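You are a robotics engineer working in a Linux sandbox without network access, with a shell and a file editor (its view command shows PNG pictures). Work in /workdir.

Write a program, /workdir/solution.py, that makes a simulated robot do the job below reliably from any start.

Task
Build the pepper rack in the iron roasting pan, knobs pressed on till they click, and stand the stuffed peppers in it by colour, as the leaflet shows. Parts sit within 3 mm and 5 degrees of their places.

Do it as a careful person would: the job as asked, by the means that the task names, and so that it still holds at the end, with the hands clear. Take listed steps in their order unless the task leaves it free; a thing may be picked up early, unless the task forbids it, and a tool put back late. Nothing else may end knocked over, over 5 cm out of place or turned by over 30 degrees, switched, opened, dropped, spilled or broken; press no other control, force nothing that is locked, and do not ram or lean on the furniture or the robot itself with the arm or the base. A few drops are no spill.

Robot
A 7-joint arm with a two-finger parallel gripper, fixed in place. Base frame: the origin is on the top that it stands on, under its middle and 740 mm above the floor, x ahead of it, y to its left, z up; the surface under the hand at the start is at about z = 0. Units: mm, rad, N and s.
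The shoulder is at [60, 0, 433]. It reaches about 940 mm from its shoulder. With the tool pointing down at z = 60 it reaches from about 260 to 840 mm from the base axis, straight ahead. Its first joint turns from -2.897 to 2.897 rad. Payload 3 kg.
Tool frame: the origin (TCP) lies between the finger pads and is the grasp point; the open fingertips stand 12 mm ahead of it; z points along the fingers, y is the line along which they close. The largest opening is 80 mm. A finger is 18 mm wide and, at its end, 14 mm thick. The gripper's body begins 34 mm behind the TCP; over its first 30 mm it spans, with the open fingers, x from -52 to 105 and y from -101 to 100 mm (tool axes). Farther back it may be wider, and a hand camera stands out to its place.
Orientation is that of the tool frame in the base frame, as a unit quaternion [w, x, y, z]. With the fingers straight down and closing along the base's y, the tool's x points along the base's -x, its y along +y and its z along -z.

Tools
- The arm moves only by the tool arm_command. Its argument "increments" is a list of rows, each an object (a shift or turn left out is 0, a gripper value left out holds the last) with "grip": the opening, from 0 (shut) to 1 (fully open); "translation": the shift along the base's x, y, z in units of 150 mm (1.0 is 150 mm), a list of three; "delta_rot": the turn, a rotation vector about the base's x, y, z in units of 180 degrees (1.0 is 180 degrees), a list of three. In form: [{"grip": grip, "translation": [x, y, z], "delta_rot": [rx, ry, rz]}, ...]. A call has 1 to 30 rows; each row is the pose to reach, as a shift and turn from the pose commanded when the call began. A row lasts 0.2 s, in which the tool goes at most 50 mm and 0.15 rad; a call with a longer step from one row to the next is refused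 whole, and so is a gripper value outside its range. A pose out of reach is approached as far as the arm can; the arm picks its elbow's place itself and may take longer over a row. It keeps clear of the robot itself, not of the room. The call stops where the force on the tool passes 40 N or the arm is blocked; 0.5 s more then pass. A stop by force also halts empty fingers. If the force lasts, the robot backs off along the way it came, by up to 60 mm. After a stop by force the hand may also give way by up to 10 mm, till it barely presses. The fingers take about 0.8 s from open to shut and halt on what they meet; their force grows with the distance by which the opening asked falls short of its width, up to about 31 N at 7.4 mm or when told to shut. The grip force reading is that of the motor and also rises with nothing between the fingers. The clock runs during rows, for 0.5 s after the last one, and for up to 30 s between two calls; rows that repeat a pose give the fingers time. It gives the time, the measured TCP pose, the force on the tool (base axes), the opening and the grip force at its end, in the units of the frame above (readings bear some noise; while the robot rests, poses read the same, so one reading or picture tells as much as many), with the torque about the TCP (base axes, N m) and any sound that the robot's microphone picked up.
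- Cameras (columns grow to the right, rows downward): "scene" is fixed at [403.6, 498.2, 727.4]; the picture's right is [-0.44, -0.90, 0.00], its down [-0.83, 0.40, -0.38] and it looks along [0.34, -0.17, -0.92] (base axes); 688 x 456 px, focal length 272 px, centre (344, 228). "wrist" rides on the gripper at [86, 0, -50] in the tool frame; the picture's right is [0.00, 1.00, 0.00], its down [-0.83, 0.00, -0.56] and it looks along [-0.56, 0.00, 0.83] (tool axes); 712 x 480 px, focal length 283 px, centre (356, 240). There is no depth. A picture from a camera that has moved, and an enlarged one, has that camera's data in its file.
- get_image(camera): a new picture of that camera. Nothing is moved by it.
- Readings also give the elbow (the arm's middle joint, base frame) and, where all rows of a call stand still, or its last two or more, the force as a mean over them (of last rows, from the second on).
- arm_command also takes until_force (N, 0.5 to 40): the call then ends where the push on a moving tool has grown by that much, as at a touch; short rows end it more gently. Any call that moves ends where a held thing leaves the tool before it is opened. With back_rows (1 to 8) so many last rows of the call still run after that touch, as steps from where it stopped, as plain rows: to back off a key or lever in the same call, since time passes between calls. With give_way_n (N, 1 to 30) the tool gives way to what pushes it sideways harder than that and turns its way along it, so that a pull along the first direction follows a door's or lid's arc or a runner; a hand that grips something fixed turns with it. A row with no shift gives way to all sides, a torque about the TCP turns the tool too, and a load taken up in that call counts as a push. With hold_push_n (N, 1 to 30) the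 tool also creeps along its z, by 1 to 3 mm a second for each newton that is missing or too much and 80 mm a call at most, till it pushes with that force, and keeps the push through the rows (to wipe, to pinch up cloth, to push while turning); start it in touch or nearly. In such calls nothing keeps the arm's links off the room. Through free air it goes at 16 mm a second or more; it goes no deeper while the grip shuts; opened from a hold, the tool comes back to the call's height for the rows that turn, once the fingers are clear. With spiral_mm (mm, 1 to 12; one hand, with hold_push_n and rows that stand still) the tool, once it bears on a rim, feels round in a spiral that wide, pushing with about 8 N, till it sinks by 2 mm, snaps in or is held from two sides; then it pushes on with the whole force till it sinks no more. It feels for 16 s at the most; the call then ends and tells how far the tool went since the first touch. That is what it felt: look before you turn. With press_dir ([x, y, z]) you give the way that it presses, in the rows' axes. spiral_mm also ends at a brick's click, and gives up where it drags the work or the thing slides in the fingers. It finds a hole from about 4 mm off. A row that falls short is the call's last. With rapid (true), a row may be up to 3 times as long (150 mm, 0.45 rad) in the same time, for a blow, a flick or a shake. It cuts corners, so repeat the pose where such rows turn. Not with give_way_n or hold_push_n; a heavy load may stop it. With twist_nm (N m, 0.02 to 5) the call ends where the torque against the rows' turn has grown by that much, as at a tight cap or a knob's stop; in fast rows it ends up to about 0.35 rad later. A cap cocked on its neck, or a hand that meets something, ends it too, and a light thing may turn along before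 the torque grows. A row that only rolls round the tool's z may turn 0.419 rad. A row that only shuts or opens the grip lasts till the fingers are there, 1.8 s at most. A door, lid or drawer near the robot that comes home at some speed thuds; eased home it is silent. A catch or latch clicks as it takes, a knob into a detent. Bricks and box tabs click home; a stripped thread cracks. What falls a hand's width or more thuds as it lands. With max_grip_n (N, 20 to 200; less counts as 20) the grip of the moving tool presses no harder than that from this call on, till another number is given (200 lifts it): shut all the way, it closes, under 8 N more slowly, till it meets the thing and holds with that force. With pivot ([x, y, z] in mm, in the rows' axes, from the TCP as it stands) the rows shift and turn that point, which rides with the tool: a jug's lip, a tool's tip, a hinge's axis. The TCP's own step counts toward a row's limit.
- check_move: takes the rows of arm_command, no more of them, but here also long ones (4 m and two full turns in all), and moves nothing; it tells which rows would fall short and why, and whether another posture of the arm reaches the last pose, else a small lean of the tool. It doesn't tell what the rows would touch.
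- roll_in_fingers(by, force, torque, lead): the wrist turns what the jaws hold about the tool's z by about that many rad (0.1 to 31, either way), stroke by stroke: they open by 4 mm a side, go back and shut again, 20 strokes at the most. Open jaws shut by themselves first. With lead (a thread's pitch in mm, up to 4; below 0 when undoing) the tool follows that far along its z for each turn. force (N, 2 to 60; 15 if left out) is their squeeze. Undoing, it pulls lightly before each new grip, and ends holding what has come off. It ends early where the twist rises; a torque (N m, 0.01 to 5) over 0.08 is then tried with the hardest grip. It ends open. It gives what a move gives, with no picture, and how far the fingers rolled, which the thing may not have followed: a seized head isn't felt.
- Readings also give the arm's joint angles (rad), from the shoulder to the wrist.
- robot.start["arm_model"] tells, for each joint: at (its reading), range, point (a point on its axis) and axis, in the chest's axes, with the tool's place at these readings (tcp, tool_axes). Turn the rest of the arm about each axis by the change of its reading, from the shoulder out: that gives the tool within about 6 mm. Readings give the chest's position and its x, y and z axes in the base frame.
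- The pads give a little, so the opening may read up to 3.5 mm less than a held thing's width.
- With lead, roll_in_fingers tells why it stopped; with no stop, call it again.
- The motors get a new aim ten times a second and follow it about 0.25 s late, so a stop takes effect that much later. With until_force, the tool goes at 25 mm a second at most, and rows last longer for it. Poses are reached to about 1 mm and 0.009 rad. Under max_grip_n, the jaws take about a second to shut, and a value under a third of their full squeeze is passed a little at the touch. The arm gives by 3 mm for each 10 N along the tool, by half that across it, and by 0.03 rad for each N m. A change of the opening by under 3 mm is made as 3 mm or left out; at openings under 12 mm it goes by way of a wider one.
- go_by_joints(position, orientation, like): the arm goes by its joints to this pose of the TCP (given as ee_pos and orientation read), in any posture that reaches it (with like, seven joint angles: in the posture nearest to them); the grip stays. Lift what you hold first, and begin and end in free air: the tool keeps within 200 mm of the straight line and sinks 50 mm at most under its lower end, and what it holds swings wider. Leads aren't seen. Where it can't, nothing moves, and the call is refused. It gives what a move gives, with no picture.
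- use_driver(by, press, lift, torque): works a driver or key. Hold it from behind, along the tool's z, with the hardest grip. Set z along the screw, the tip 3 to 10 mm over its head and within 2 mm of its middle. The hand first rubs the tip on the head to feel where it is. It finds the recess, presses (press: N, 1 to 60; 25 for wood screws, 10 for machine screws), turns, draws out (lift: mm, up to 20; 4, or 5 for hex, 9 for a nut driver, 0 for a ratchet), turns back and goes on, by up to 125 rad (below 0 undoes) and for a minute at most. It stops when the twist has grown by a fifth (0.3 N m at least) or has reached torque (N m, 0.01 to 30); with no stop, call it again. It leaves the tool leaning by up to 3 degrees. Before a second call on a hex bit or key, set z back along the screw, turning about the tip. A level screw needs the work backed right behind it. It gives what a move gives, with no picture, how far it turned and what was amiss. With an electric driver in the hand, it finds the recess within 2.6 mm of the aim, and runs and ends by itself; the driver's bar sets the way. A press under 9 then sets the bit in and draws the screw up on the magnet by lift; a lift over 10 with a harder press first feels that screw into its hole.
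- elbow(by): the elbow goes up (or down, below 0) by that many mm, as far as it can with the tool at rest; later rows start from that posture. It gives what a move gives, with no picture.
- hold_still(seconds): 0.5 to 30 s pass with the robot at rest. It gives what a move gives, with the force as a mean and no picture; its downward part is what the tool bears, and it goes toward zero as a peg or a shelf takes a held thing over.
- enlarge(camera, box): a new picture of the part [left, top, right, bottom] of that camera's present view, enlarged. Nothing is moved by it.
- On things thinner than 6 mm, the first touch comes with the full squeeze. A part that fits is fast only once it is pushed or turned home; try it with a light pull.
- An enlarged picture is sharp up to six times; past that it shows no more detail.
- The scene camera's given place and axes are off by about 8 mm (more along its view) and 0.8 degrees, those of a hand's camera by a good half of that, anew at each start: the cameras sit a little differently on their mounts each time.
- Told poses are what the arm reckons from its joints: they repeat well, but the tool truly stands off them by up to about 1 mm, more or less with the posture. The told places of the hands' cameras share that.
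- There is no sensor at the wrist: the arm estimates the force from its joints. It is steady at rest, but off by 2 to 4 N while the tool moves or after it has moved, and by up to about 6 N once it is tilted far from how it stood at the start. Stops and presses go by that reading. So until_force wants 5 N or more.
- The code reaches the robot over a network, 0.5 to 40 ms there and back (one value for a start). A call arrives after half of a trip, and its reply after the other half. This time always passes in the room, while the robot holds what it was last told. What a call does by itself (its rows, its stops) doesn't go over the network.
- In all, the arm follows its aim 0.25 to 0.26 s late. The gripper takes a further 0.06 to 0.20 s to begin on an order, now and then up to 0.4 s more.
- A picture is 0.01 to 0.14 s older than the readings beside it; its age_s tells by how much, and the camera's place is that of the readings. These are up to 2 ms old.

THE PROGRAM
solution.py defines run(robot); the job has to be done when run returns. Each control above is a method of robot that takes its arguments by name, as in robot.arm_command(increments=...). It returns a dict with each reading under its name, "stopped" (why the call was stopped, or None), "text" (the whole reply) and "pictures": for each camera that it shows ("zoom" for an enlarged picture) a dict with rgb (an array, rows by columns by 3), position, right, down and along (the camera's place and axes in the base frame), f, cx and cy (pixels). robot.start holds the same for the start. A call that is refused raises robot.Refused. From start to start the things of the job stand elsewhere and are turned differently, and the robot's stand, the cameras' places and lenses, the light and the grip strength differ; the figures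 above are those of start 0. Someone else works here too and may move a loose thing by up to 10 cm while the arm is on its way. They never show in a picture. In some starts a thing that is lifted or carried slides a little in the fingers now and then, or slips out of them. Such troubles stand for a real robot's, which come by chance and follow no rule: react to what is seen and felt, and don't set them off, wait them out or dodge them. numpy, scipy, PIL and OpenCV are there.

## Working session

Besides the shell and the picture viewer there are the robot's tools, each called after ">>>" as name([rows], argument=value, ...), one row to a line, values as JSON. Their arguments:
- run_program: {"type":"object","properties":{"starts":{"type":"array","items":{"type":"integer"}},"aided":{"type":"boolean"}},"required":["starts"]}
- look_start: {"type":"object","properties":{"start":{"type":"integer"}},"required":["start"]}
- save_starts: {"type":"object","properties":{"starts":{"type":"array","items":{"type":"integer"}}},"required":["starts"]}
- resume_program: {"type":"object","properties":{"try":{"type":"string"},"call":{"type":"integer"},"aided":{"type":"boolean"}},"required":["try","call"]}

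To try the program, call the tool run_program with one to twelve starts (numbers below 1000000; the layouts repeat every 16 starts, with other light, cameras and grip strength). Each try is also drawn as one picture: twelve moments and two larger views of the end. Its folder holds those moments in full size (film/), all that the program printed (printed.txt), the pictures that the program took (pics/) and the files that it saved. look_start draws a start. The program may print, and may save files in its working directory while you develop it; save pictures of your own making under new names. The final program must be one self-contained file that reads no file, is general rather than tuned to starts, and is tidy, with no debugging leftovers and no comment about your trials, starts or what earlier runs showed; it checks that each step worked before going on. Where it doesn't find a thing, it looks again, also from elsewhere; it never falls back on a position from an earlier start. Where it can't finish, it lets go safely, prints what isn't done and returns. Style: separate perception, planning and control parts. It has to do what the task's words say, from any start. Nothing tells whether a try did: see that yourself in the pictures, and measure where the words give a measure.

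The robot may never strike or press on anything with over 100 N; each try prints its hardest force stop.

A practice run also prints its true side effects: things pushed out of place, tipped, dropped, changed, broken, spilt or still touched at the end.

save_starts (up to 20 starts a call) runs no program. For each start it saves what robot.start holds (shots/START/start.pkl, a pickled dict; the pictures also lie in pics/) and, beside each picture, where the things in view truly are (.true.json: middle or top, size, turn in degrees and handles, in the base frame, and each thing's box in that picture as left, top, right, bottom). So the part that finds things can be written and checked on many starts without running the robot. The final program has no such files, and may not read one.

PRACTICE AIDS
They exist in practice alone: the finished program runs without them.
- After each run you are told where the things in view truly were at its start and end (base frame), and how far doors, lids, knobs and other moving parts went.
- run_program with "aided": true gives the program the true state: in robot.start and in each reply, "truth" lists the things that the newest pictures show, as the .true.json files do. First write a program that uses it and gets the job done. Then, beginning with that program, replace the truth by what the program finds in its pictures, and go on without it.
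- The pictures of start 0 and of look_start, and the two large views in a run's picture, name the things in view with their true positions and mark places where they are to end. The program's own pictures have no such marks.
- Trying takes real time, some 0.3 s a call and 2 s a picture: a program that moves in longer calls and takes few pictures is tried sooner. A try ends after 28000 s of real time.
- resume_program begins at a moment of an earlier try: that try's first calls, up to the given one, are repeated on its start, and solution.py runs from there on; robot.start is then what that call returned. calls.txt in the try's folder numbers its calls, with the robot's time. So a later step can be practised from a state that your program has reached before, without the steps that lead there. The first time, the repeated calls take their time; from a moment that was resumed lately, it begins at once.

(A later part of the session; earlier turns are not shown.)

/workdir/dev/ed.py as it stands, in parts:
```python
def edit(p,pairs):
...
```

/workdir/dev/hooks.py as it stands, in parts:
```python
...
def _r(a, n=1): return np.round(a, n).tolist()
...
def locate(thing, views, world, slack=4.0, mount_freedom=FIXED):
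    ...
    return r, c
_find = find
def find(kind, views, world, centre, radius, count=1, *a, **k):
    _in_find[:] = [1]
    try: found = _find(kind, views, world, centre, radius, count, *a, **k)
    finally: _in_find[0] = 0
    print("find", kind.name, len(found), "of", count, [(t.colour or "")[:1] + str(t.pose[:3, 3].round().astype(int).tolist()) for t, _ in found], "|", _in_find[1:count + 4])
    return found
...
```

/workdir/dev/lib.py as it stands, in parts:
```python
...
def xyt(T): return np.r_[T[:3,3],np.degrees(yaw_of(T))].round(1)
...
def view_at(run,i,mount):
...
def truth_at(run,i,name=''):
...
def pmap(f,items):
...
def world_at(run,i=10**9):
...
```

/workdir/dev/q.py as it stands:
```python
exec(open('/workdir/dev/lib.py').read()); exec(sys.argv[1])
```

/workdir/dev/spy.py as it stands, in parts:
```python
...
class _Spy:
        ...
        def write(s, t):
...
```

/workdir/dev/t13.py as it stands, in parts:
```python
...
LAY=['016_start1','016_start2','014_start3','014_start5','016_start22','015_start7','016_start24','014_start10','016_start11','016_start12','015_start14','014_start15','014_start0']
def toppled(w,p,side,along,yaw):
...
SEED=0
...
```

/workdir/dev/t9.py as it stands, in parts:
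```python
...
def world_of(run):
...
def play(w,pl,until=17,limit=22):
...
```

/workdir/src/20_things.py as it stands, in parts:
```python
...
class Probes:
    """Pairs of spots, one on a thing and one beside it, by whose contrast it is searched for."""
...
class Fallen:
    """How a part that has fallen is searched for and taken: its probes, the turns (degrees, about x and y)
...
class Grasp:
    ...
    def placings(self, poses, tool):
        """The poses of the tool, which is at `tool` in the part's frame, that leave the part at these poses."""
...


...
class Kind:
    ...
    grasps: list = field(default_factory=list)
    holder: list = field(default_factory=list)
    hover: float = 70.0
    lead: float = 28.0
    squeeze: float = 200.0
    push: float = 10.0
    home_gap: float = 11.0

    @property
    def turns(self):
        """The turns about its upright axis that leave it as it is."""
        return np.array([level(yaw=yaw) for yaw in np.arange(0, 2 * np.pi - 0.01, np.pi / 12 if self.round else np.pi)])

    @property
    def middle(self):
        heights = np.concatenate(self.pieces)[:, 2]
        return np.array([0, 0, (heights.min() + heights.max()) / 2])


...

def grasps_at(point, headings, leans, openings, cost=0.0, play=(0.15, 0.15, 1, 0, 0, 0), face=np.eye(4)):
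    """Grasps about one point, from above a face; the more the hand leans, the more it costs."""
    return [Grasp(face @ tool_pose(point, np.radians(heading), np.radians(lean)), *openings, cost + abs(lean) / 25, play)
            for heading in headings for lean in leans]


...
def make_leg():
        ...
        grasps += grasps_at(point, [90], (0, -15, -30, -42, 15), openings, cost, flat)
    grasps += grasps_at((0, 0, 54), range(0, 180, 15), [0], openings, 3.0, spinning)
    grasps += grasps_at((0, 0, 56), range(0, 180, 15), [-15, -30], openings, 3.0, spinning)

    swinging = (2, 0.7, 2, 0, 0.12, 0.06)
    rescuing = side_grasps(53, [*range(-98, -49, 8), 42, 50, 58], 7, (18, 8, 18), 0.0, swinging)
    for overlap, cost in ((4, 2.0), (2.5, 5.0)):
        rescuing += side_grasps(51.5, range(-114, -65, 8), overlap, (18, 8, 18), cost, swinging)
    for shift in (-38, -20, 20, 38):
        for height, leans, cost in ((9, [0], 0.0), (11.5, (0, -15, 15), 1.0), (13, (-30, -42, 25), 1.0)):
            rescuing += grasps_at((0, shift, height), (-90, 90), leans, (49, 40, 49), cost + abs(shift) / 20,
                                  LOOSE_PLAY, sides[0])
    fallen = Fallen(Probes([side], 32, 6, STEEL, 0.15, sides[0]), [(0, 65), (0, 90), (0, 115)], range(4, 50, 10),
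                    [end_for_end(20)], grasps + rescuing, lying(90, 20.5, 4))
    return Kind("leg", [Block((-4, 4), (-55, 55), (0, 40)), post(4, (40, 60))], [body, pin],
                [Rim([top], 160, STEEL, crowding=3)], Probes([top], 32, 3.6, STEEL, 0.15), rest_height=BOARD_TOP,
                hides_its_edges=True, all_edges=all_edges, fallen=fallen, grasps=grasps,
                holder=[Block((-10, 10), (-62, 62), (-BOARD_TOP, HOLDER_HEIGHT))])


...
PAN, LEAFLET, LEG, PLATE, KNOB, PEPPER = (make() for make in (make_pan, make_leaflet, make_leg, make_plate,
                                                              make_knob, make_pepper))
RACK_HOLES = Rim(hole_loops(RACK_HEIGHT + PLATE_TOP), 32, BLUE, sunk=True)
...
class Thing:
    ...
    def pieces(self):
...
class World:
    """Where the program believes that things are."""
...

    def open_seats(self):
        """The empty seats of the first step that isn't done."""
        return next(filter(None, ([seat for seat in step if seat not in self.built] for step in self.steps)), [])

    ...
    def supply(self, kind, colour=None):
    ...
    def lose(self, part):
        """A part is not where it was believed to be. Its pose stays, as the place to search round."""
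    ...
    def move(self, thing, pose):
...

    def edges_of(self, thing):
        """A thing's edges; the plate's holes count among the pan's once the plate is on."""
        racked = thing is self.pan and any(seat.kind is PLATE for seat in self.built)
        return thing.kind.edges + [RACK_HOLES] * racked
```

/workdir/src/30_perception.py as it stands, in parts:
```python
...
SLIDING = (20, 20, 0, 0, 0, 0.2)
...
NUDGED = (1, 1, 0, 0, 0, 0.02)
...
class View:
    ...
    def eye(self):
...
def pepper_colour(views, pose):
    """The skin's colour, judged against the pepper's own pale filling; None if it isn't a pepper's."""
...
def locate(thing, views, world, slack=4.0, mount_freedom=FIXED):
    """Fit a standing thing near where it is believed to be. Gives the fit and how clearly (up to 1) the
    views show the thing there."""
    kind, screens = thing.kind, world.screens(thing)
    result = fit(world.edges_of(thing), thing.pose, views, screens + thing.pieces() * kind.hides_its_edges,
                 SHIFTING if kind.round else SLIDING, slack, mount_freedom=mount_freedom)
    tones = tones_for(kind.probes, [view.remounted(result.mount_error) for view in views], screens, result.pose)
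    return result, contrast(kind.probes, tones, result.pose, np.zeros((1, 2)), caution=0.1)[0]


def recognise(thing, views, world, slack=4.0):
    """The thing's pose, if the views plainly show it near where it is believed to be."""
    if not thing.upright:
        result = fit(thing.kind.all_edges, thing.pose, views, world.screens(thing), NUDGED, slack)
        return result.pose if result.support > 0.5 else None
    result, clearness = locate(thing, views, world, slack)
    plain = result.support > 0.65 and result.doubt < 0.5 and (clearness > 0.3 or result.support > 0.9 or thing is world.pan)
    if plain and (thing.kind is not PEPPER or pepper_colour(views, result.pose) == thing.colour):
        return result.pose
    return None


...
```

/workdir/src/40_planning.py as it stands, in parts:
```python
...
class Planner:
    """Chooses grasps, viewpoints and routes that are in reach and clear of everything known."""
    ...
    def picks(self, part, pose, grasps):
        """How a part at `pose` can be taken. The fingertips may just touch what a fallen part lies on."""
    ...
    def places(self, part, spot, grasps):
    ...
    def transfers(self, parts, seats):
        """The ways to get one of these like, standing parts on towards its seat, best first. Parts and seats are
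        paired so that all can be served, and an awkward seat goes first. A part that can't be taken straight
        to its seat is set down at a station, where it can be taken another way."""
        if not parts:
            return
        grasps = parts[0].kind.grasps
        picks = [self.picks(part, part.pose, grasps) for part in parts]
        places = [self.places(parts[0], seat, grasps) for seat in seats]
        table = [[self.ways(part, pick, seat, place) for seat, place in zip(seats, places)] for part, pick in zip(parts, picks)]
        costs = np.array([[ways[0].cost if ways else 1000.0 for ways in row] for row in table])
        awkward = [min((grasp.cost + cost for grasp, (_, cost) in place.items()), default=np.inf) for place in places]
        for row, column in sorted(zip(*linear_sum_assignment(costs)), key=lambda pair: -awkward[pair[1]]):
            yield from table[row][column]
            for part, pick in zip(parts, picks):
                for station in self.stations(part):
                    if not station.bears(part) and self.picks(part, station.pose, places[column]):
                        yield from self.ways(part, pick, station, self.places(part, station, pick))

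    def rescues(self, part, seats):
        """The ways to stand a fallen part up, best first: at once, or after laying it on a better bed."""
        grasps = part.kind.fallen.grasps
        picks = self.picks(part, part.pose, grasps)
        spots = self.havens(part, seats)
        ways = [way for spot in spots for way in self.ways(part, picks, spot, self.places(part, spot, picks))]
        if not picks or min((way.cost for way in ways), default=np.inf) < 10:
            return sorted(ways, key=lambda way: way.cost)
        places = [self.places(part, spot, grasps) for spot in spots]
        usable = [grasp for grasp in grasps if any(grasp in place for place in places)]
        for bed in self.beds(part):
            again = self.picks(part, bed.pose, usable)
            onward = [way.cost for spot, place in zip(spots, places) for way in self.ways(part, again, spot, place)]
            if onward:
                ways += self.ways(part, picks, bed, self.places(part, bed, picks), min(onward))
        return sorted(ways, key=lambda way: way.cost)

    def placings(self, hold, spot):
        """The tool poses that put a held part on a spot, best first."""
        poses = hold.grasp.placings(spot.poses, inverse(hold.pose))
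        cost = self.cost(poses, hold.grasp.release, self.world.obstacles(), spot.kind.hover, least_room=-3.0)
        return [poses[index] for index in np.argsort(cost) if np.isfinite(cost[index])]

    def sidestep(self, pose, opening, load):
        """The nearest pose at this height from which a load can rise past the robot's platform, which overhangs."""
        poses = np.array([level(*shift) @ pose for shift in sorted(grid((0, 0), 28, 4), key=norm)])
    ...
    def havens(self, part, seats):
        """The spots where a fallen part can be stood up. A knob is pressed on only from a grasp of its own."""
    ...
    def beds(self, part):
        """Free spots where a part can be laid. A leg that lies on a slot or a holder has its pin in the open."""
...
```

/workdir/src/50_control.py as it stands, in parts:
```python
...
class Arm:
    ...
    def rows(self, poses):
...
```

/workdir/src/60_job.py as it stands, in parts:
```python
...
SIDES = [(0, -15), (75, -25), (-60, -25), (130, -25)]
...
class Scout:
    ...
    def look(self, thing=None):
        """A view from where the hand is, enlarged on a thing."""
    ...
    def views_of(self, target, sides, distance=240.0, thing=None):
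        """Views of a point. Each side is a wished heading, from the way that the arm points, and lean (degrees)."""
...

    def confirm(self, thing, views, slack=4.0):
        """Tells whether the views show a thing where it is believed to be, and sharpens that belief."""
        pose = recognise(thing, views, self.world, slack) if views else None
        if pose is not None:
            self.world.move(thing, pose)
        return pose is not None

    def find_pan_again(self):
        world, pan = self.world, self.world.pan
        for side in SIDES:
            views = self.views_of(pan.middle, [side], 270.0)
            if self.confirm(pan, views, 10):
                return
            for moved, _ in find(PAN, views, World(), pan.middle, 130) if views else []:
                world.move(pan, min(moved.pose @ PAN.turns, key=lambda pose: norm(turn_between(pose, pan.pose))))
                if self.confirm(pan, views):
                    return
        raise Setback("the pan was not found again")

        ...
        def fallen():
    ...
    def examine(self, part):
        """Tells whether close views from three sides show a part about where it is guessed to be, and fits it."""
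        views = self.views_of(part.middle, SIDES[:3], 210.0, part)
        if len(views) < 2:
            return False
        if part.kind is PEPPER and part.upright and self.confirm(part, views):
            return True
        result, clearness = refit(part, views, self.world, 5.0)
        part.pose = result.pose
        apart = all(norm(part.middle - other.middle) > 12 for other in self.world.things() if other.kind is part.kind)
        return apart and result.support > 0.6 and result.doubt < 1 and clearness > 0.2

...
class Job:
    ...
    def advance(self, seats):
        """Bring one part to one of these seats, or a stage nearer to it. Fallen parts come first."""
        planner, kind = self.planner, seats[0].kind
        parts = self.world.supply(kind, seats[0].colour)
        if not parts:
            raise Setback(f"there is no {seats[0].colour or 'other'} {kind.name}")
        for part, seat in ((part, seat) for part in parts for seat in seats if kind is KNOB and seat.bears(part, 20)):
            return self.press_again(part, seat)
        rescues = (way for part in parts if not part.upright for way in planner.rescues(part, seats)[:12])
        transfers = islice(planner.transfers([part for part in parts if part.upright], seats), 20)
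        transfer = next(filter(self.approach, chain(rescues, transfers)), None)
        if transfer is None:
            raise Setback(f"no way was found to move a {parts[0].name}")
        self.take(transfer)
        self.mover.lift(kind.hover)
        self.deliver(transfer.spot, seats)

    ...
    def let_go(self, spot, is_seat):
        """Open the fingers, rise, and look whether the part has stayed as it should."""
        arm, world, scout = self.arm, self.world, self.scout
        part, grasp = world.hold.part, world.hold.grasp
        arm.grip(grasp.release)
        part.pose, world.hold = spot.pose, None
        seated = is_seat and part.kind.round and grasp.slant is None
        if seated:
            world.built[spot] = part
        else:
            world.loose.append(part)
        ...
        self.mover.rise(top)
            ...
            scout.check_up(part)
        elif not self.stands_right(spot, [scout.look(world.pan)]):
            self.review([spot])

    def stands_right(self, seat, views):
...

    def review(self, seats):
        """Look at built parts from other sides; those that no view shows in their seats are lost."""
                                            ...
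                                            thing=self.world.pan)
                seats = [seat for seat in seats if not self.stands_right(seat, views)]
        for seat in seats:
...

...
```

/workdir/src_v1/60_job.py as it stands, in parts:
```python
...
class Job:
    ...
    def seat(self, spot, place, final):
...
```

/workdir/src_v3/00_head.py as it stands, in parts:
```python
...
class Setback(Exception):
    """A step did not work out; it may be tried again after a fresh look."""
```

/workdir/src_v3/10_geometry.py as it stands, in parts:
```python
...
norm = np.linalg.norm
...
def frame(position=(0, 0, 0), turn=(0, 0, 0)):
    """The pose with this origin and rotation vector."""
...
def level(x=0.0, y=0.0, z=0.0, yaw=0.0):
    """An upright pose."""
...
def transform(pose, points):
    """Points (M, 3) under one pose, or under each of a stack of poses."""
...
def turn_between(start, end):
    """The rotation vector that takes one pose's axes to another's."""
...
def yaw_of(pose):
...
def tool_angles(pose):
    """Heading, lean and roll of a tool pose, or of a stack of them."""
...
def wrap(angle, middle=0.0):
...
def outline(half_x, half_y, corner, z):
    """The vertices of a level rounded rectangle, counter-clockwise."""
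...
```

```bash
cd /workdir; cp -r src src_v4; cat > /tmp/e.py <<'E'
exec(open('dev/ed.py').read())
edit('src/20_things.py',[(('    def edges_of(self, thing):',None),''),
('''    def open_seats(self):''','''    @property
    def racked(self):
        return any(seat.kind is PLATE for seat in self.built)

    def open_seats(self):''')])
s=open('src/20_things.py').read().rstrip('\n')+'\n\n\n'; open('src/20_things.py','w').write(s)
edit('src/30_perception.py',[
('fit(world.edges_of(thing), thing.pose','fit(kind.edges, thing.pose'),
(('def recognise(thing','def find(kind'),'''def recognise_pan(views, world, slack):
    """The pan's pose, if the views show it near where it is believed to be. Only a very clear fit changes
    that belief. Once the plate is on, its holes go before the pan's outline."""
    pan, screens = world.pan, world.screens(world.pan)
    for edges in [[RACK_HOLES]] * world.racked + [PAN.edges]:
        result = max((fit(edges, pan.pose, views, screens, SLIDING, reach) for reach in {3.0, slack}),
                     key=lambda result: result.evidence)
        shift = norm(transform(result.pose, PAN.pieces[0]) - pan.pieces()[0], axis=1).max()
        if result.support > 0.85 and result.doubt < 0.25:
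            return result.pose
        if result.support > 0.65 and result.doubt < 0.6 and shift < 2:
            return pan.pose
    return None


def recognise(thing, views, world, slack=3.0):
    """The thing's pose, if the views plainly show it near where it is believed to be."""
    if thing is world.pan:
        return recognise_pan(views, world, slack)
    if thing.upright:
        result, clearness = locate(thing, views, world, slack + 1)
        plain = result.support > 0.65 and result.doubt < 0.5 and (clearness > 0.3 or result.support > 0.9)
        if plain and (thing.kind is not PEPPER or pepper_colour(views, result.pose) == thing.colour):
            return result.pose
        if thing.kind is not LEG:
            return None
    result = fit(thing.kind.all_edges, thing.pose, views, world.screens(thing), NUDGED, slack + 1)
    return result.pose if result.support > 0.5 + 0.1 * thing.upright else None


'''),
])
edit('src/60_job.py',[
('def confirm(self, thing, views, slack=4.0):','def confirm(self, thing, views, slack=3.0):'),
(('        world, pan = self.world, self.world.pan\n        for side in SIDES:','        raise Setback("the pan was not found again")'),
'''        world, pan, views = self.world, self.world.pan, []
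        for side in SIDES:
            views += self.views_of(pan.middle, [side], 270.0)
            if self.confirm(pan, views, 10):
                return
            for moved, _ in find(PAN, views, World(), pan.middle, 130) if len(views) > 1 else []:
                world.move(pan, min(moved.pose @ PAN.turns, key=lambda pose: norm(turn_between(pose, pan.pose))))
                if self.confirm(pan, views):
                    return
'''),
('if part.kind is PEPPER and part.upright and self.confirm(part, views):','if part.kind is PEPPER and part.upright and self.confirm(part, views, 8):'),
('''        if transfer is None:
            raise Setback(f"no way was found to move a {parts[0].name}")''','''        if transfer is None:
            for part in parts:
                self.world.lose(part)
            raise Setback(f"no way was found to move a {parts[0].name}")'''),
(('        elif not self.stands_right(spot','    def review(self'),'''        elif self.astray([spot], [scout.look(world.pan)]):
            self.review([spot])

    def astray(self, seats, views):
        """Those of the seats in which the views don't show the built part."""
        world = self.world
        if not views:
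            return seats
        self.scout.confirm(world.pan, views)
        seen = {seat: recognise(world.built[seat], views, world) for seat in seats}
        return [seat for seat, pose in seen.items() if pose is None or norm((pose - seat.pose)[:2, 3]) > 3.5]

'''),
('seats = [seat for seat in seats if not self.stands_right(seat, views)]','seats = self.astray(seats, views)'),
])
edit('dev/hooks.py',[('_find = find\n','''_rp = recognise_pan
_fit = fit
def recognise_pan(views, world, slack):
    global fit
    got = []
    def fit(*a, **k):
        r = _fit(*a, **k); got.append("%.2f/%.2f/%.0f" % (r.support, r.doubt, r.evidence)); return r
    try: pose = _rp(views, world, slack)
    finally: fit = _fit
    print(" pan", len(views), *got, "NO" if pose is None else "kept" if pose is world.pan.pose else (_r((pose - world.pan.pose)[:2, 3]), _r(np.degrees(wrap(yaw_of(pose) - yaw_of(world.pan.pose))))))
    return pose
_find = find
''')])
E
python /tmp/e.py; cat > /tmp/a.py <<'E'
exec(open('/workdir/dev/lib.py').read())
run='020_start11'
tr=truth_at(run,0,'roasting') or truth_at(run,38,'roasting'); print(tr)
for i in (160,164,196,329,333):
    w,pl,m=world_at(run,i); v=view_at(run,i,m)
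    tr=[t for j in range(i,0,-1) for t in truth_at(run,j,'roasting')][0][1]
    w.pan.pose=level(tr[0],tr[1],0,yaw_of(w.pan.pose))
    for sl in (3,10):
        p=recognise_pan([v],w,sl); print(i,sl,None if p is None else xyt(p),tr)
E
OMP_NUM_THREADS=1 python /tmp/a.py; cat runs/020_start1/out.txt | cut -c1-200 | head -50
```

```text
[('iron roasting pan', [304.0, 201.0, 10.0, -166.0, 0.0])]
160 3 None [304.0, 201.0, 10.0, -166.0, 0.0]
160 10 None [304.0, 201.0, 10.0, -166.0, 0.0]
164 3 None [304.0, 201.0, 10.0, -166.0, 0.0]
164 10 None [304.0, 201.0, 10.0, -166.0, 0.0]
196 3 [ 303.3  200.9    0.  -166.2] [304.0, 201.0, 10.0, -166.0, 0.0]
196 10 [ 303.3  200.9    0.  -166.2] [304.0, 201.0, 10.0, -166.0, 0.0]
329 3 [ 303.4  200.9    0.  -166.2] [304.0, 201.0, 10.0, -166.0, 0.0]
329 10 [ 303.4  200.9    0.  -166.2] [304.0, 201.0, 10.0, -166.0, 0.0]
333 3 [ 304.   201.     0.  -166.3] [304.0, 201.0, 10.0, -166.0, 0.0]
333 10 [ 304.   201.     0.  -166.3] [304.0, 201.0, 10.0, -166.0, 0.0]
[16] find pan 1 of 1 ['[277, -97, 0]'] | [(0.97, 0.96, 277, -97), (0.49, 0.5, 301, -67), (0.59, 0.54, 210, -97), (0.55, 0.49, 230, -140)]
[16] find plate 1 of 1 ['[142, -402, 22]'] | [(0.99, 0.95, 142, -402), (0.9, 0.81, 106, -437), (0.72, 0.64, 94, -388), (0.78, 0.64, 178, -366)]
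[16] find leaflet 1 of 1 ['[460, -190, 0]'] | [(0.81, 0.47, 460, -190), (0.81, 0.47, 460, -190), (0.31, 0.55, 557, -50), (0.38, 0.61, 373, -119)]
[39]  see plate sup 0.97 clear 0.97 doubt 0.28 [3.4, 1.9] 0.5
[39] find leg 2 of 2 ['[114, -220, 8]', '[65, -269, 8]'] | [(0.96, 0.85, 114, -220), (0.94, 0.86, 65, -269), (0.62, 0.63, 92, -198), (0.54, 0.62, 50, -254), (0.66, 0.7, 76, -281)]
[39] find knob 2 of 2 ['[-84, -364, 8]', '[28, -337, 8]'] | [(0.93, 0.8, 28, -337), (0.96, 0.82, -84, -364), (0.33, 0.38, -62, -364)]
[43]  see pan sup 0.96 clear 0.90 doubt 0.15 [1.2, 2.0] 0.6
[43] find pepper 11 of 11 ['r[514, 189, 5]', 'r[514, 31, 5]', 'g[475, 150, 5]', 'g[475, 71, 5]', 'r[514, 110, 5]', 'g[593, 110, 5]', 'y[435, 110, 5]', 'r[435, 31, 5]', 'g[396, 71, 5]', 'y[554, 150, 5]
[48] find pepper 11 of 11 ['r[514, 111, 5]', 'g[475, 71, 5]', 'r[514, 32, 5]', 'g[475, 150, 5]', 'r[514, 189, 5]', 'g[593, 111, 5]', 'y[553, 150, 5]', 'y[475, -7, 5]', 'r[436, 32, 5]', 'g[396, 71, 5]'
[56] TAKE leg 4.8 [-1.0, -30.0, -0.0] [-89.0, -30.0] [0.0, 0.0, 56.0]  80.6
[57]  see leg sup 1.00 clear 0.80 doubt 0.08 [0.5, 0.9] 0.3
[63] DROP leg 11 of 16 [345.0, -97.0, 134.0]
[65] Setback: dropped on purpose.
[71]  see pan sup 0.97 clear 0.90 doubt 0.13 [-0.1, 0.1] -0.0
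[80] find leg 1 of 2 ['[333, -85, 8]'] | [(0.98, 0.91, 333, -85), (0.71, 0.73, 322, -74), (0.59, 0.58, 353, -106), (0.26, 0.67, 227, -174), (0.45, 0.44, 361, -35)]
[89]  refit leg sup 0.85 clear 0.91 doubt 0.26 ev 209 [333, -85, 40] az133 tilt8 3
[89]  see yellow pepper sup 1.00 clear 0.84 doubt 0.22 [-0.4, -0.5] 0.0
[89]  see red pepper sup 1.00 clear 0.81 doubt 0.14 [-0.6, -0.5] 0.0
[93] TAKE leg 1.5 [-30.0, -22.0, -0.0] [7.0, -30.0] [0.0, 0.0, 35.0]  122.5
[104]  hand leg sup 0.55 doubt 0.21 [0.0, -0.2, 0.9] [-0.0, 0.0, 0.3]
[105]  see pan sup 0.78 clear 0.86 doubt 0.13 [0.1, 0.6] -0.1
[109]  seated [0.6, -0.9, -1.5] [] False
[121]  refit leg sup 0.89 clear 0.89 doubt 0.19 ev 223 [277, -94, 35] az0 tilt0 3
[126] TAKE leg 5.4 [-14.0, -30.0, -0.0] [-89.0, -30.0] [0.0, 0.0, 56.0]  155.8
[127]  see leg sup 0.97 clear 0.85 doubt 0.06 [-0.1, 1.0] -0.1
[134] Setback: the hand could not rise: stopped in row 3: the held thing left the tool; the commanded pose is now the measured one.
[140]  see pan sup 0.98 clear 0.90 doubt 0.14 [0.1, -0.6] 0.1
[150] find leg 0 of 2 [] | [(0.31, 0.63, 130, -318), (0.29, 0.58, 94, -352), (0.35, 0.6, 147, -299), (0.29, 0.56, 110, -338), (0.28, 0.4, 117, -206)]
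[150] fallen leg 140 5 0.56/0.54[220, -308, 32] az40 tilt115 0.81/0.59[138, -194, 11] az44 tilt111 0.48/0.27[200, -217, 13] az29 tilt118
[160]  refit leg sup 0.70 clear 0.69 doubt 0.10 ev 181 [139, -194, 15] az43 tilt114 3
[160]  see knob sup 1.00 clear 0.78 doubt 0.16 [-0.5, -0.0] 0.0
[164] TAKE leg 2.5 [6.0, -42.0, 0.0] [5.0, -42.0] [0.0, 0.0, 35.0]  207.1
[165]  see leg sup 0.91 clear 0.88 doubt 0.06 [0.0, 0.3] -0.2
[175]  hand leg sup 0.71 doubt 0.25 [0.0, -0.1, 0.1] [-0.0, 0.0, 0.7]
[176]  see pan sup 0.87 clear 0.82 doubt 0.12 [-0.3, 0.5] 0.0
[180]  seated [0.9, 0.2, 0.5] [] True
[192]  refit leg sup 0.87 clear 0.89 doubt 0.14 ev 213 [195, -172, 38] az0 tilt0 3
[192] Setback: no way was found to move a leg.
[197]  see pan sup 0.99 clear 0.88 doubt 0.17 [-0.0, -0.7] -0.0
[197] Setback: no way was found to move a leg.
[203]  see pan sup 0.97 clear 0.88 doubt 0.16 [0.3, -0.1] 0.0
[203] Setback: no way was found to move a leg.
[209]  see pan sup 0.96 clear 0.88 doubt 0.17 [-0.0, 0.0] -0.0
[209] Setback: no way was found to move a leg.
[215]  see pan sup 0.97 clear 0.88 doubt 0.16 [-0.0, 0.0] -0.0
[215] Setback: no way was found to move a leg.
[221]  see pan sup 0.96 clear 0.88 doubt 0.16 [-0.0, -0.0] 0.0
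[221] Setback: no way was found to move a leg.
[227]  see pan sup 0.96 clear 0.88 doubt 0.16 [0.0, 0.0] -0.0
[227] Setback: no way was found to move a leg.
```

```bash
cd /workdir; cat dev/t12.py; cat dev/t9.py; for r in 020_start1 020_start3; do OMP_NUM_THREADS=1 python dev/t12.py $r | cut -c1-200 | head -20; done
```

```text
exec(open('/workdir/dev/lib.py').read())
def why(pl,w,part,grasps,top=14):
    obs=w.obstacles(part); rows=[]
    names={id(TABLE):'table',**{id(b):'stand%d'%i for i,b in enumerate(STAND)},**{id(b):'holder%d'%i for i,b in enumerate(w.holders)}}
    obs=[TABLE]+STAND+w.holders; lab=[names[id(b)] for b in obs]
    for t in w.things(part):
        for j,b in enumerate(t.blocks()): obs.append(b); lab.append(t.kind.name+str(j))
    for g in grasps:
        for T in part.pose@part.kind.turns@g.tool:
            p=polar(T)
            if abs(p[4])>1.75 or abs(p[5])>0.9: continue
            F=transform(T,np.concatenate([Block(*s).surface(7) for s in finger_spans(g.opening)])); H=transform(T,pl.hand)
            f=np.array([b.distance(F).min() for b in obs]); h=np.array([b.distance(H).min() for b in obs])
            st=[pl.strain(raised(T,z)[None],obs)[0] for z in (0,70)]
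            rows.append((min(f.min()-1,h.min()-6),f'g{g.tool[:3,3].round()} w{g.width} head/lean/roll {np.degrees(p[3:]).round()} fing {f.min():.1f} {lab[f.argmin()]} hand {h.min():.1f} {lab[h.argmin()]} strain {np.round(st,1)}'))
    for r in sorted(rows,key=lambda r:-r[0])[:top]: print('  ',r[1])
if __name__=='__main__':
    for run in sys.argv[1:]:
        w,pl,m=world_at(run); part=next(p for p in w.loose if not p.upright)
        print(run,part.middle.round(),np.degrees(tilt_of(part.pose)).round(),'picks',len(pl.picks(part,part.pose,part.kind.fallen.grasps)),'rescues',len(pl.rescues(part,w.open_seats())),xyt(w.leaflet.pose))
        why(pl,w,part,part.kind.fallen.grasps)
exec(open('/workdir/dev/lib.py').read())
def world_of(run):
    f=f'/workdir/dev/world_{run}.pkl'
    cam,vs,cs,w=calibrated(run); plate=w.loose[0]
    lf,out=pickle.load(open(f,'rb')); w.leaflet=Thing(LEAFLET,lf)
    if not any(n=='leg' for n,p,c in out):
        out+=[('leg',p.pose,None) for p,r in find(LEG,vs[:8]+cs,w,plate.middle,260,2)] or [('leg',level(*t[1][:2],8,np.radians(t[1][3])),None) for t in {tuple(t[1][:2]):t for i in range(len(L(run))//8) for t in truth_at(run,i,'rack leg') if abs(t[1][2]-38)<1}.values()]
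        pickle.dump((lf,out),open(f,'wb'))
    for n,p,c in out: w.add(Thing(KINDS[n],p,c))
    w.set_board(plate,w.supply(LEG)[0])
    return w
def next_transfer(pl,w,seats):
    kind=seats[0].kind; parts=w.supply(kind,seats[0].colour)
    def ok(t):
        load=Hold(t.part,t.grasp,inverse(t.grasp.tool)).points()
        return next(pl.routes(raised(t.pick,kind.hover),raised(t.place,kind.hover),t.grasp.width,load,t.part),None) is not None
    res=(way for p in parts if not p.upright for way in pl.rescues(p,seats)[:12])
    return next(filter(ok,chain(res,islice(pl.transfers([p for p in parts if p.upright],seats),20))),None)
def play(w,pl,until=17,limit=22):
    out=[]; n=0
    while w.open_seats() and n<limit and len(w.built)<until:
        n+=1; seats=w.open_seats(); kind=seats[0].kind; t=next_transfer(pl,w,seats)
        if t is None:
            out.append(f'{kind.name} NONE'); w.built[seats[0]]=Thing(kind,seats[0].pose); continue
        t.part.pose=t.spot.pose
        if t.spot in seats: w.loose.remove(t.part); w.built[t.spot]=t.part
        out.append(('' if t.spot in seats else 'S' if t.part.upright else 'B')+f'{t.cost:.0f}'+('' if t.grasp in kind.grasps else f'[{np.degrees(tool_angles(t.pick)[1]):.0f},{np.degrees(tool_angles(t.place)[1]):.0f},z{t.grasp.tool[2,3]:.0f}w{t.grasp.width}c{t.grasp.cost:.0f}]'))
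    return out
def one(run):
    w=world_of(run); pl=Planner(L(run)[0][2],w); t0=time.time()
    out=[''.join(str(len(w.supply(k,c))) for k,c,_ in STEPS)]+play(w,pl)
    return f'{run} {time.time()-t0:.0f}s '+' '.join(out)
if __name__=='__main__': pmap(one,sys.argv[1:] or RUNS)
020_start1 [ 137. -194.   15.] 114.0 picks 0 rescues 0 [ 460.4 -190.2    0.  -126.1]
   g[12. 38. 20.] w40 head/lean/roll [199.  13.  24.] fing -3.8 leg0 hand -0.2 leg1 strain [0.1 0.3]
   g[ 9. 38. 20.] w40 head/lean/roll [199.  -2.  24.] fing -3.9 leg0 hand -1.1 leg1 strain [0.1 0.3]
   g[ 9. 20. 20.] w40 head/lean/roll [201.  -2.  24.] fing -4.0 leg0 hand -1.2 leg1 strain [0.1 0.5]
   g[12. 38. 20.] w40 head/lean/roll [199.  -2.  24.] fing -3.0 leg0 hand -1.6 leg1 strain [0.1 0.3]
   g[13. 38. 20.] w40 head/lean/roll [199.  23.  24.] fing -4.0 leg0 hand -1.7 leg0 strain [0. 0.]
   g[12. 20. 20.] w40 head/lean/roll [200.  -2.  24.] fing -3.1 leg0 hand -1.8 leg1 strain [0.1 0.6]
   g[13. 20. 20.] w40 head/lean/roll [200.  23.  24.] fing -3.9 leg0 hand -1.9 leg0 strain [0.  0.3]
   g[ 13. -20.  20.] w40 head/lean/roll [205.  23.  24.] fing -3.6 leg0 hand -2.2 leg0 strain [0.  0.9]
   g[13. 38. 20.] w40 head/lean/roll [ 19. -40. -24.] fing -3.4 pan4 hand -2.3 leg0 strain [0. 0.]
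   g[12. 38. 20.] w40 head/lean/roll [199. -17.  24.] fing -3.8 leg0 hand -2.5 leg1 strain [inf 0.7]
   g[13. 38. 20.] w40 head/lean/roll [ 19. -28. -24.] fing -3.9 leg0 hand -2.9 leg0 strain [0. 0.]
   g[12. 20. 20.] w40 head/lean/roll [200.  13.  24.] fing -3.7 leg0 hand -3.1 leg1 strain [0.1 0.5]
   g[13. 20. 20.] w40 head/lean/roll [ 20. -28. -24.] fing -3.8 leg0 hand -3.1 leg0 strain [0. 0.]
   g[ 13. -20.  20.] w40 head/lean/roll [ 25. -28. -24.] fing -3.9 leg0 hand -3.4 leg0 strain [0.  0.7]
020_start3 [ 441. -203.   24.] 91.0 picks 0 rescues 0 [ 424.8 -245.9    0.  -134.5]
   g[ 9.  0. 48.] w8 head/lean/roll [164. -23.  -0.] fing -1.6 leaflet0 hand -11.7 leaflet0 strain [inf  1.]
   g[ 8.  0. 53.] w8 head/lean/roll [164.   9.  -0.] fing -4.1 leaflet0 hand -11.7 leaflet0 strain [0. 0.]
   g[ 9.  0. 53.] w8 head/lean/roll [164.   9.  -0.] fing -3.5 leaflet0 hand -12.2 leaflet0 strain [0. 0.]
   g[10.  0. 52.] w8 head/lean/roll [164.   1.  -0.] fing -3.3 leaflet0 hand -12.3 leaflet0 strain [0. 0.]
   g[ 8.  0. 50.] w8 head/lean/roll [164.  -7.  -0.] fing -3.8 leaflet0 hand -12.8 leaflet0 strain [0. 0.]
   g[12. 38. 20.] w40 head/lean/roll [78.  0.  1.] fing -0.4 leaflet0 hand -12.9 leaflet0 strain [0. 0.]
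   g[12. 38. 20.] w40 head/lean/roll [-102.   -0.   -1.] fing -0.4 leaflet0 hand -12.9 leaflet0 strain [0. 0.]
   g[ 7.  0. 48.] w8 head/lean/roll [164. -23.  -0.] fing -2.8 leaflet0 hand -12.9 leaflet0 strain [inf  1.]
   g[ 8.  0. 52.] w8 head/lean/roll [164.   1.  -0.] fing -4.0 leaflet0 hand -13.0 leaflet0 strain [0. 0.]
   g[12. 20. 20.] w40 head/lean/roll [-105.   -0.   -1.] fing -0.6 leaflet0 hand -13.1 leaflet0 strain [0. 0.]
   g[12. 20. 20.] w40 head/lean/roll [75.  0.  1.] fing -0.6 leaflet0 hand -13.1 leaflet0 strain [0. 0.]
   g[ 8.  0. 49.] w8 head/lean/roll [164. -15.  -0.] fing -3.4 leaflet0 hand -13.5 leaflet0 strain [0.3 0.1]
   g[12. 20. 20.] w40 head/lean/roll [ 75. -15.   1.] fing -1.5 leaflet0 hand -13.5 leaflet0 strain [0.1 0. ]
   g[12. 20. 20.] w40 head/lean/roll [-105.   15.   -1.] fing -1.5 leaflet0 hand -13.5 leaflet0 strain [1.7 1.7]
```

```bash
cd /workdir; cat > dev/t15.py <<'E'
exec(open('/workdir/dev/t13.py').read().split("if __name__")[0])
def gname(g): return f'{"pin" if g.width==8 else "face"}{np.degrees(tool_angles(g.tool)[1]):.0f}/c{g.cost:.0f}'
def one(a):
    run,k=a; w=world_of(run); pl=Planner(L(run)[0][2],w); pre=play(w,pl,k,3) if k else []
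    p=w.supply(LEG)[0]; p.pose=toppled(w,p,0,0,0)
    pins=[g for g in LEG.fallen.grasps if g.width==8 and g not in LEG.grasps]
    spots=pl.havens(p,w.open_seats()); places=[pl.places(p,s,pins) for s in spots]
    best={g:min(pc[g][1] for pc in places if g in pc) for g in pins if any(g in pc for pc in places)}
    faces=[g for g in LEG.fallen.grasps if g.width==40]; rows=[]
    for bed in pl.beds(p):
        ag=pl.picks(p,bed.pose,list(best))
        if ag:
            g=min(ag,key=lambda g:ag[g][1]+best[g]); rows.append((round(ag[g][1]+best[g],1),len(pl.places(p,bed,faces))))
    return f'{run} k{k} pan {xyt(w.pan.pose)} havens {sum(map(bool,places))}/{len(spots)} grasps {len(best)} best {min(best.values(),default=99):.1f} beds {len(rows)} {[(float(a),b) for a,b in sorted(rows)[:6]]}'
if __name__=='__main__': pmap(one,[(r,k) for r in (sys.argv[1:] or LAY) for k in (0,1)])
E
time OMP_NUM_THREADS=1 python dev/t15.py | cut -c1-220
```

```text
016_start1 k0 pan [277.7 -94.7   0.   43.1] havens 10/11 grasps 13 best 0.0 beds 15 [(3.0, 14), (3.2, 0), (5.0, 0), (6.2, 16), (9.4, 9), (12.1, 20)]
016_start1 k1 pan [277.7 -94.7   0.   43.1] havens 10/11 grasps 13 best 0.2 beds 21 [(3.0, 14), (4.4, 26), (4.9, 25), (5.0, 13), (5.5, 13), (6.0, 4)]
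016_start2 k0 pan [395.4   0.1   0.   38.8] havens 11/11 grasps 13 best 0.1 beds 26 [(2.1, 31), (3.6, 0), (4.5, 7), (4.8, 1), (5.5, 33), (5.9, 4)]
016_start2 k1 pan [395.4   0.1   0.   38.8] havens 10/10 grasps 10 best 0.1 beds 18 [(2.1, 31), (4.5, 9), (5.8, 33), (5.9, 6), (6.2, 26), (6.8, 32)]
014_start3 k0 pan [372.5 -77.4   0.  134.5] havens 10/11 grasps 13 best 0.0 beds 18 [(2.1, 16), (3.9, 0), (5.4, 32), (5.8, 19), (6.0, 9), (7.0, 0)]
014_start3 k1 pan [372.5 -77.4   0.  134.5] havens 10/10 grasps 13 best 0.0 beds 15 [(2.1, 16), (5.4, 32), (5.5, 6), (5.8, 19), (6.8, 11), (7.6, 1)]
014_start5 k0 pan [283.8  72.3   0.   90.9] havens 10/11 grasps 13 best 0.1 beds 20 [(3.0, 16), (3.3, 0), (5.1, 0), (5.7, 16), (6.3, 18), (6.9, 4)]
014_start5 k1 pan [283.8  72.3   0.   90.9] havens 11/11 grasps 13 best 0.1 beds 22 [(2.9, 16), (3.2, 25), (5.1, 17), (5.7, 16), (5.9, 24), (6.0, 13)]
016_start22 k0 pan [526.2 136.4   0.   51.9] havens 11/11 grasps 13 best 0.0 beds 36 [(2.0, 48), (2.4, 2), (3.2, 21), (4.6, 16), (4.7, 20), (5.3, 30)]
016_start22 k1 pan [526.2 136.4   0.   51.9] havens 11/11 grasps 10 best 0.0 beds 32 [(2.0, 48), (3.4, 43), (4.5, 28), (4.7, 28), (5.1, 23), (5.6, 45)]
015_start7 k0 pan [325.  -58.    0.   44.1] havens 10/11 grasps 13 best 0.0 beds 18 [(2.2, 12), (2.4, 0), (4.9, 0), (5.9, 12), (7.1, 18), (11.4, 3)]
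015_start7 k1 pan [325.  -58.    0.   44.1] havens 11/11 grasps 13 best 0.2 beds 18 [(2.6, 12), (3.9, 16), (6.0, 7), (6.1, 12), (7.1, 5), (7.1, 18)]
016_start24 k0 pan [554.  146.6   0.   44. ] havens 11/11 grasps 13 best 0.0 beds 29 [(2.0, 45), (2.4, 0), (4.3, 6), (4.6, 2), (5.3, 51), (5.9, 44)]
016_start24 k1 pan [554.  146.6   0.   44. ] havens 10/11 grasps 10 best 0.0 beds 28 [(2.0, 48), (3.6, 27), (3.8, 44), (5.0, 19), (5.5, 45), (5.5, 52)]
014_start10 k0 pan [ 491.2 -108.8    0.   133.9] havens 10/10 grasps 13 best 0.0 beds 25 [(2.1, 0), (2.5, 26), (4.9, 8), (5.2, 14), (5.2, 39), (6.2, 31)]
014_start10 k1 pan [ 491.2 -108.8    0.   133.9] havens 11/11 grasps 13 best 0.0 beds 37 [(2.3, 22), (2.3, 23), (2.5, 48), (4.4, 36), (5.0, 33), (5.2, 52)]
016_start11 k0 pan [303.5 200.8   0.   13.7] havens 9/11 grasps 13 best 0.0 beds 20 [(2.0, 0), (4.0, 44), (5.7, 1), (6.3, 41), (7.4, 3), (8.9, 43)]
016_start11 k1 pan [303.5 200.8   0.   13.7] havens 9/11 grasps 10 best 0.0 beds 9 [(2.0, 0), (4.4, 8), (5.7, 1), (5.7, 11), (6.3, 9), (8.6, 9)]
016_start12 k0 pan [ 336.1 -135.9    0.    48.4] havens 10/11 grasps 13 best 0.1 beds 25 [(2.4, 31), (2.6, 0), (5.1, 0), (6.1, 31), (6.3, 32), (6.7, 35)]
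016_start12 k1 pan [ 336.1 -135.9    0.    48.4] havens 11/11 grasps 13 best 0.1 beds 21 [(2.4, 31), (6.0, 4), (6.3, 13), (6.3, 31), (6.3, 32), (6.5, 13)]
015_start14 k0 pan [281.3 -90.6   0.   49.6] havens 10/11 grasps 13 best 0.1 beds 18 [(2.9, 16), (3.2, 2), (5.1, 6), (6.3, 16), (6.3, 19), (8.1, 18)]
015_start14 k1 pan [281.3 -90.6   0.   49.6] havens 11/11 grasps 13 best 0.1 beds 21 [(3.1, 16), (3.2, 26), (5.1, 13), (5.7, 13), (6.0, 4), (6.3, 16)]
014_start15 k0 pan [264.3 178.9   0.   90.6] havens 10/11 grasps 13 best 0.1 beds 16 [(3.1, 14), (4.5, 0), (4.9, 2), (6.0, 10), (8.6, 3), (11.0, 5)]
014_start15 k1 pan [264.3 178.9   0.   90.6] havens 9/11 grasps 10 best 0.1 beds 14 [(3.1, 15), (6.0, 20), (6.4, 7), (7.1, 15), (8.6, 4), (9.9, 15)]
014_start0 k0 pan [540.5 150.8   0.   44. ] havens 11/11 grasps 13 best 0.0 beds 34 [(2.0, 48), (2.4, 0), (3.2, 21), (4.4, 3), (4.7, 6), (5.3, 30)]
014_start0 k1 pan [540.5 150.8   0.   44. ] havens 10/11 grasps 10 best 0.0 beds 30 [(2.0, 48), (3.4, 43), (4.1, 27), (5.0, 23), (5.5, 45), (5.5, 52)]
real	1m39.365s
user	3m9.847s
sys	0m2.732s
```

```bash
cd /workdir; python dev/q.py "
ims=[label(cv2.imread(f'/workdir/runs/{r}/pics/000_scene.png'),r) for r in RUNS[:15]]
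sheet([cv2.resize(i,(460,305),interpolation=cv2.INTER_AREA) for i in ims],4)"
```

```text
(no output)
```

View /workdir/m0.png

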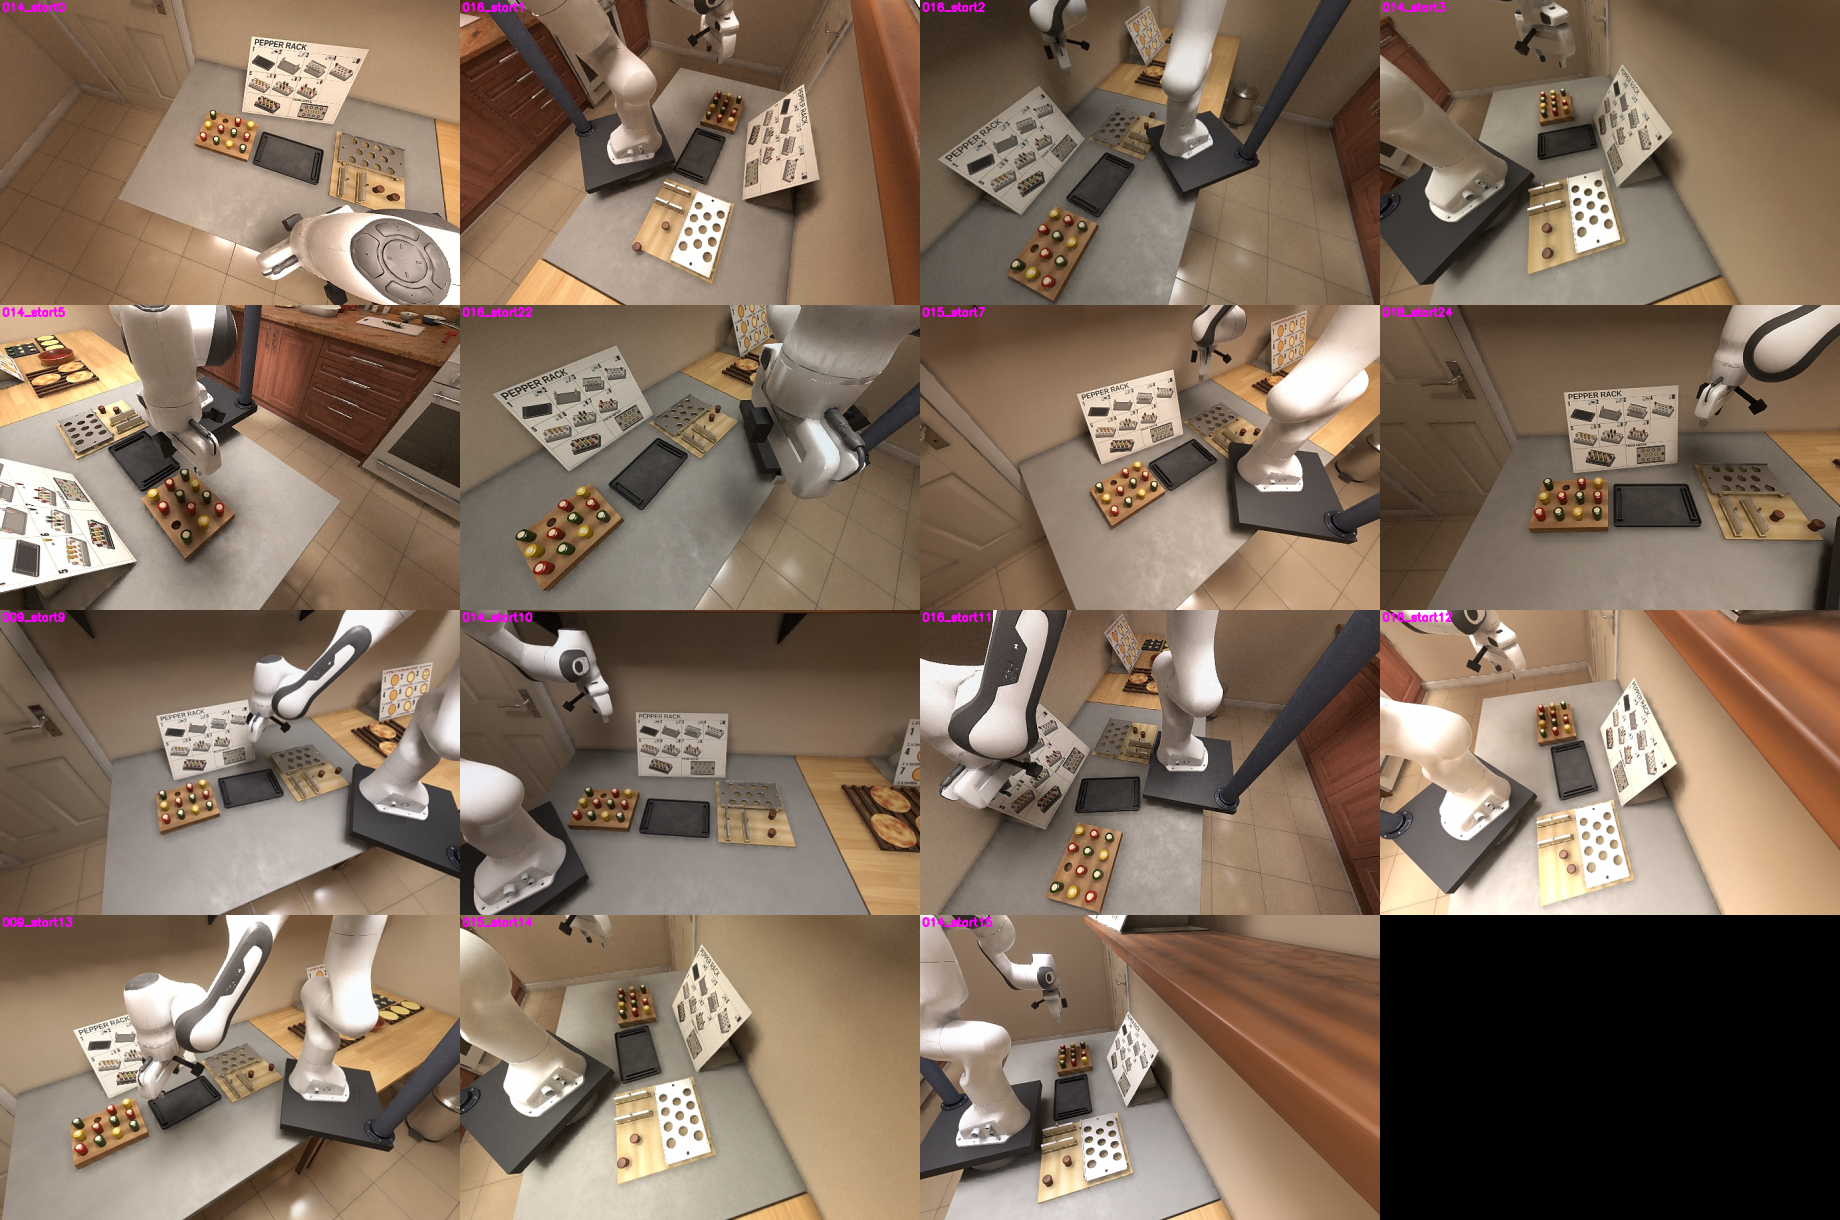

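```bash
cd /workdir; cat > /tmp/e.py <<'E'
exec(open('dev/ed.py').read())
edit('src/40_planning.py',[(('    def rescues(self','    def placings(self, hold'),'''    def rescues(self, part, seats):
        """The ways to stand a fallen part up, best first: at once, or by way of one or two beds, from which
        it can be taken better."""
        picks = self.picks(part, part.pose, part.kind.fallen.grasps)
        goals, ways = dict.fromkeys(self.havens(part, seats), 0.0), []
        for good_enough in (10.0, np.inf, None) if picks else ():
            ways += [way for spot, onward in goals.items()
                     for way in self.ways(part, picks, spot, self.places(part, spot, picks), onward)]
            if good_enough is None or any(way.cost < good_enough for way in ways):
                break
            goals = self.relays(part, goals)
        return sorted(ways, key=lambda way: way.cost)

    def relays(self, part, goals):
        """The beds from which a part can be got to one of the goals. Both come with the cost of going on from them."""
        onward, beds = {}, {}
        for spot in sorted(goals, key=goals.get)[:12]:
            for grasp, (_, cost) in self.places(part, spot, part.kind.fallen.grasps).items():
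                onward[grasp] = min(onward.get(grasp, np.inf), cost + goals[spot])
        for bed in self.beds(part):
            if picks := self.picks(part, bed.pose, onward):
                beds[bed] = min(cost + onward[grasp] for grasp, (_, cost) in picks.items())
        return beds

'''),
('''        awkward = [min((grasp.cost + cost for grasp, (_, cost) in place.items()), default=np.inf) for place in places]
''','''        awkward = [min((grasp.cost + cost for grasp, (_, cost) in place.items()), default=np.inf) for place in places]
'''),
])
edit('src/20_things.py',[
('''def grasps_at(point, headings, leans, openings, cost=0.0, play=(0.15, 0.15, 1, 0, 0, 0), face=np.eye(4)):
    """Grasps about one point, from above a face; the more the hand leans, the more it costs."""
''','''def grasps_at(point, headings, leans, openings, cost=0.0, play=(0.15, 0.15, 1, 0, 0, 0), face=np.eye(4)):
    """Grasps about one point, from above a face; the more the hand leans, the more it costs."""
'''),
(('    for shift in (-38, -20, 20, 38):','    fallen = Fallen(Probes([side]'),'''    for shift in (-38, -20, 20, 38):
        for height, leans, cost in ((9, [0], 0.0), (11.5, (0, -15, 15), 1.0), (13, (-30, -42, 25), 1.0)):
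            for skew in (0, -0.15, 0.15):
                rescuing += grasps_at((0, shift, height), (-90, 90), leans, (49, 40, 49), cost + abs(shift) / 20 + 20 * abs(skew),
                                      (2, 0.7, 2, abs(skew), 0.12, 0), sides[0] @ frame(turn=(0, skew, 0)))
'''),
])
edit('src/60_job.py',[
('''        rescues = (way for part in parts if not part.upright for way in planner.rescues(part, seats)[:12])
        transfers = islice(planner.transfers([part for part in parts if part.upright], seats), 20)
''','''        rescues = (way for part in parts if not part.upright for way in planner.rescues(part, seats)[:12])
        transfers = islice(planner.transfers([part for part in parts if part.upright], seats), 20)
'''),
])
E
python /tmp/e.py; time OMP_NUM_THREADS=1 python dev/t13.py 014_start3 014_start15 016_start11 014_start5 | cut -c1-200
```

```text
014_start3 0 0 picks 9 B11[-30,-30,z20w40c4] S2[-48,42,z57w8c1] 4 3 15s
014_start3 0 1 picks 0 3 B23[-0,-0,z20w40c2] B14[-30,-30,z20w40c3] S6[-40,50,z56w8c1] 4 23s
014_start3 1 0 picks 8 B10[-30,-30,z20w40c3] S2[-48,42,z57w8c1] 3 14s
014_start3 1 1 picks 15 B12[-30,-30,z20w40c3] S2[-48,42,z57w8c1] 3 14s
014_start15 0 0 picks 4 B25[-30,-30,z18w40c7] S14[16,-74,z54w8c7] 5 3 28s
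014_start15 0 1 picks 3 B16[-30,-30,z18w40c7] S3[-48,42,z57w8c1] 5 3 15s
014_start15 1 0 picks 4 B18[-30,-30,z18w40c6] S7[-40,50,z56w8c1] 4 15s
014_start15 1 1 picks 10 B16[-30,-30,z18w40c6] S3[-48,42,z57w8c1] 4 14s
016_start11 0 0 picks 3 B19[-30,-30,z18w40c7] S4[8,-82,z54w8c2] 5 3 14s
016_start11 0 1 picks 0 3 B15[-30,-30,z20w40c3] S4[-48,42,z57w8c1] 6 13s
016_start11 1 0 picks 8 B16[-30,-30,z20w40c3] S6[-40,50,z56w8c1] 6 14s
016_start11 1 1 picks 14 B15[-30,-30,z20w40c4] S4[-48,42,z57w8c1] 6 14s
014_start5 0 0 picks 35 B12[-30,-30,z20w40c4] S3[-48,42,z57w8c1] 5 3 18s
014_start5 0 1 picks 0 3 B15[-30,-30,z20w40c3] S7[-40,50,z56w8c1] 5 16s
014_start5 1 0 picks 29 B10[-30,-30,z20w40c3] S3[24,-66,z55w8c2] 3 15s
014_start5 1 1 picks 0 leg NONE 3s
real	2m8.417s
user	3m59.749s
sys	0m3.071s
```

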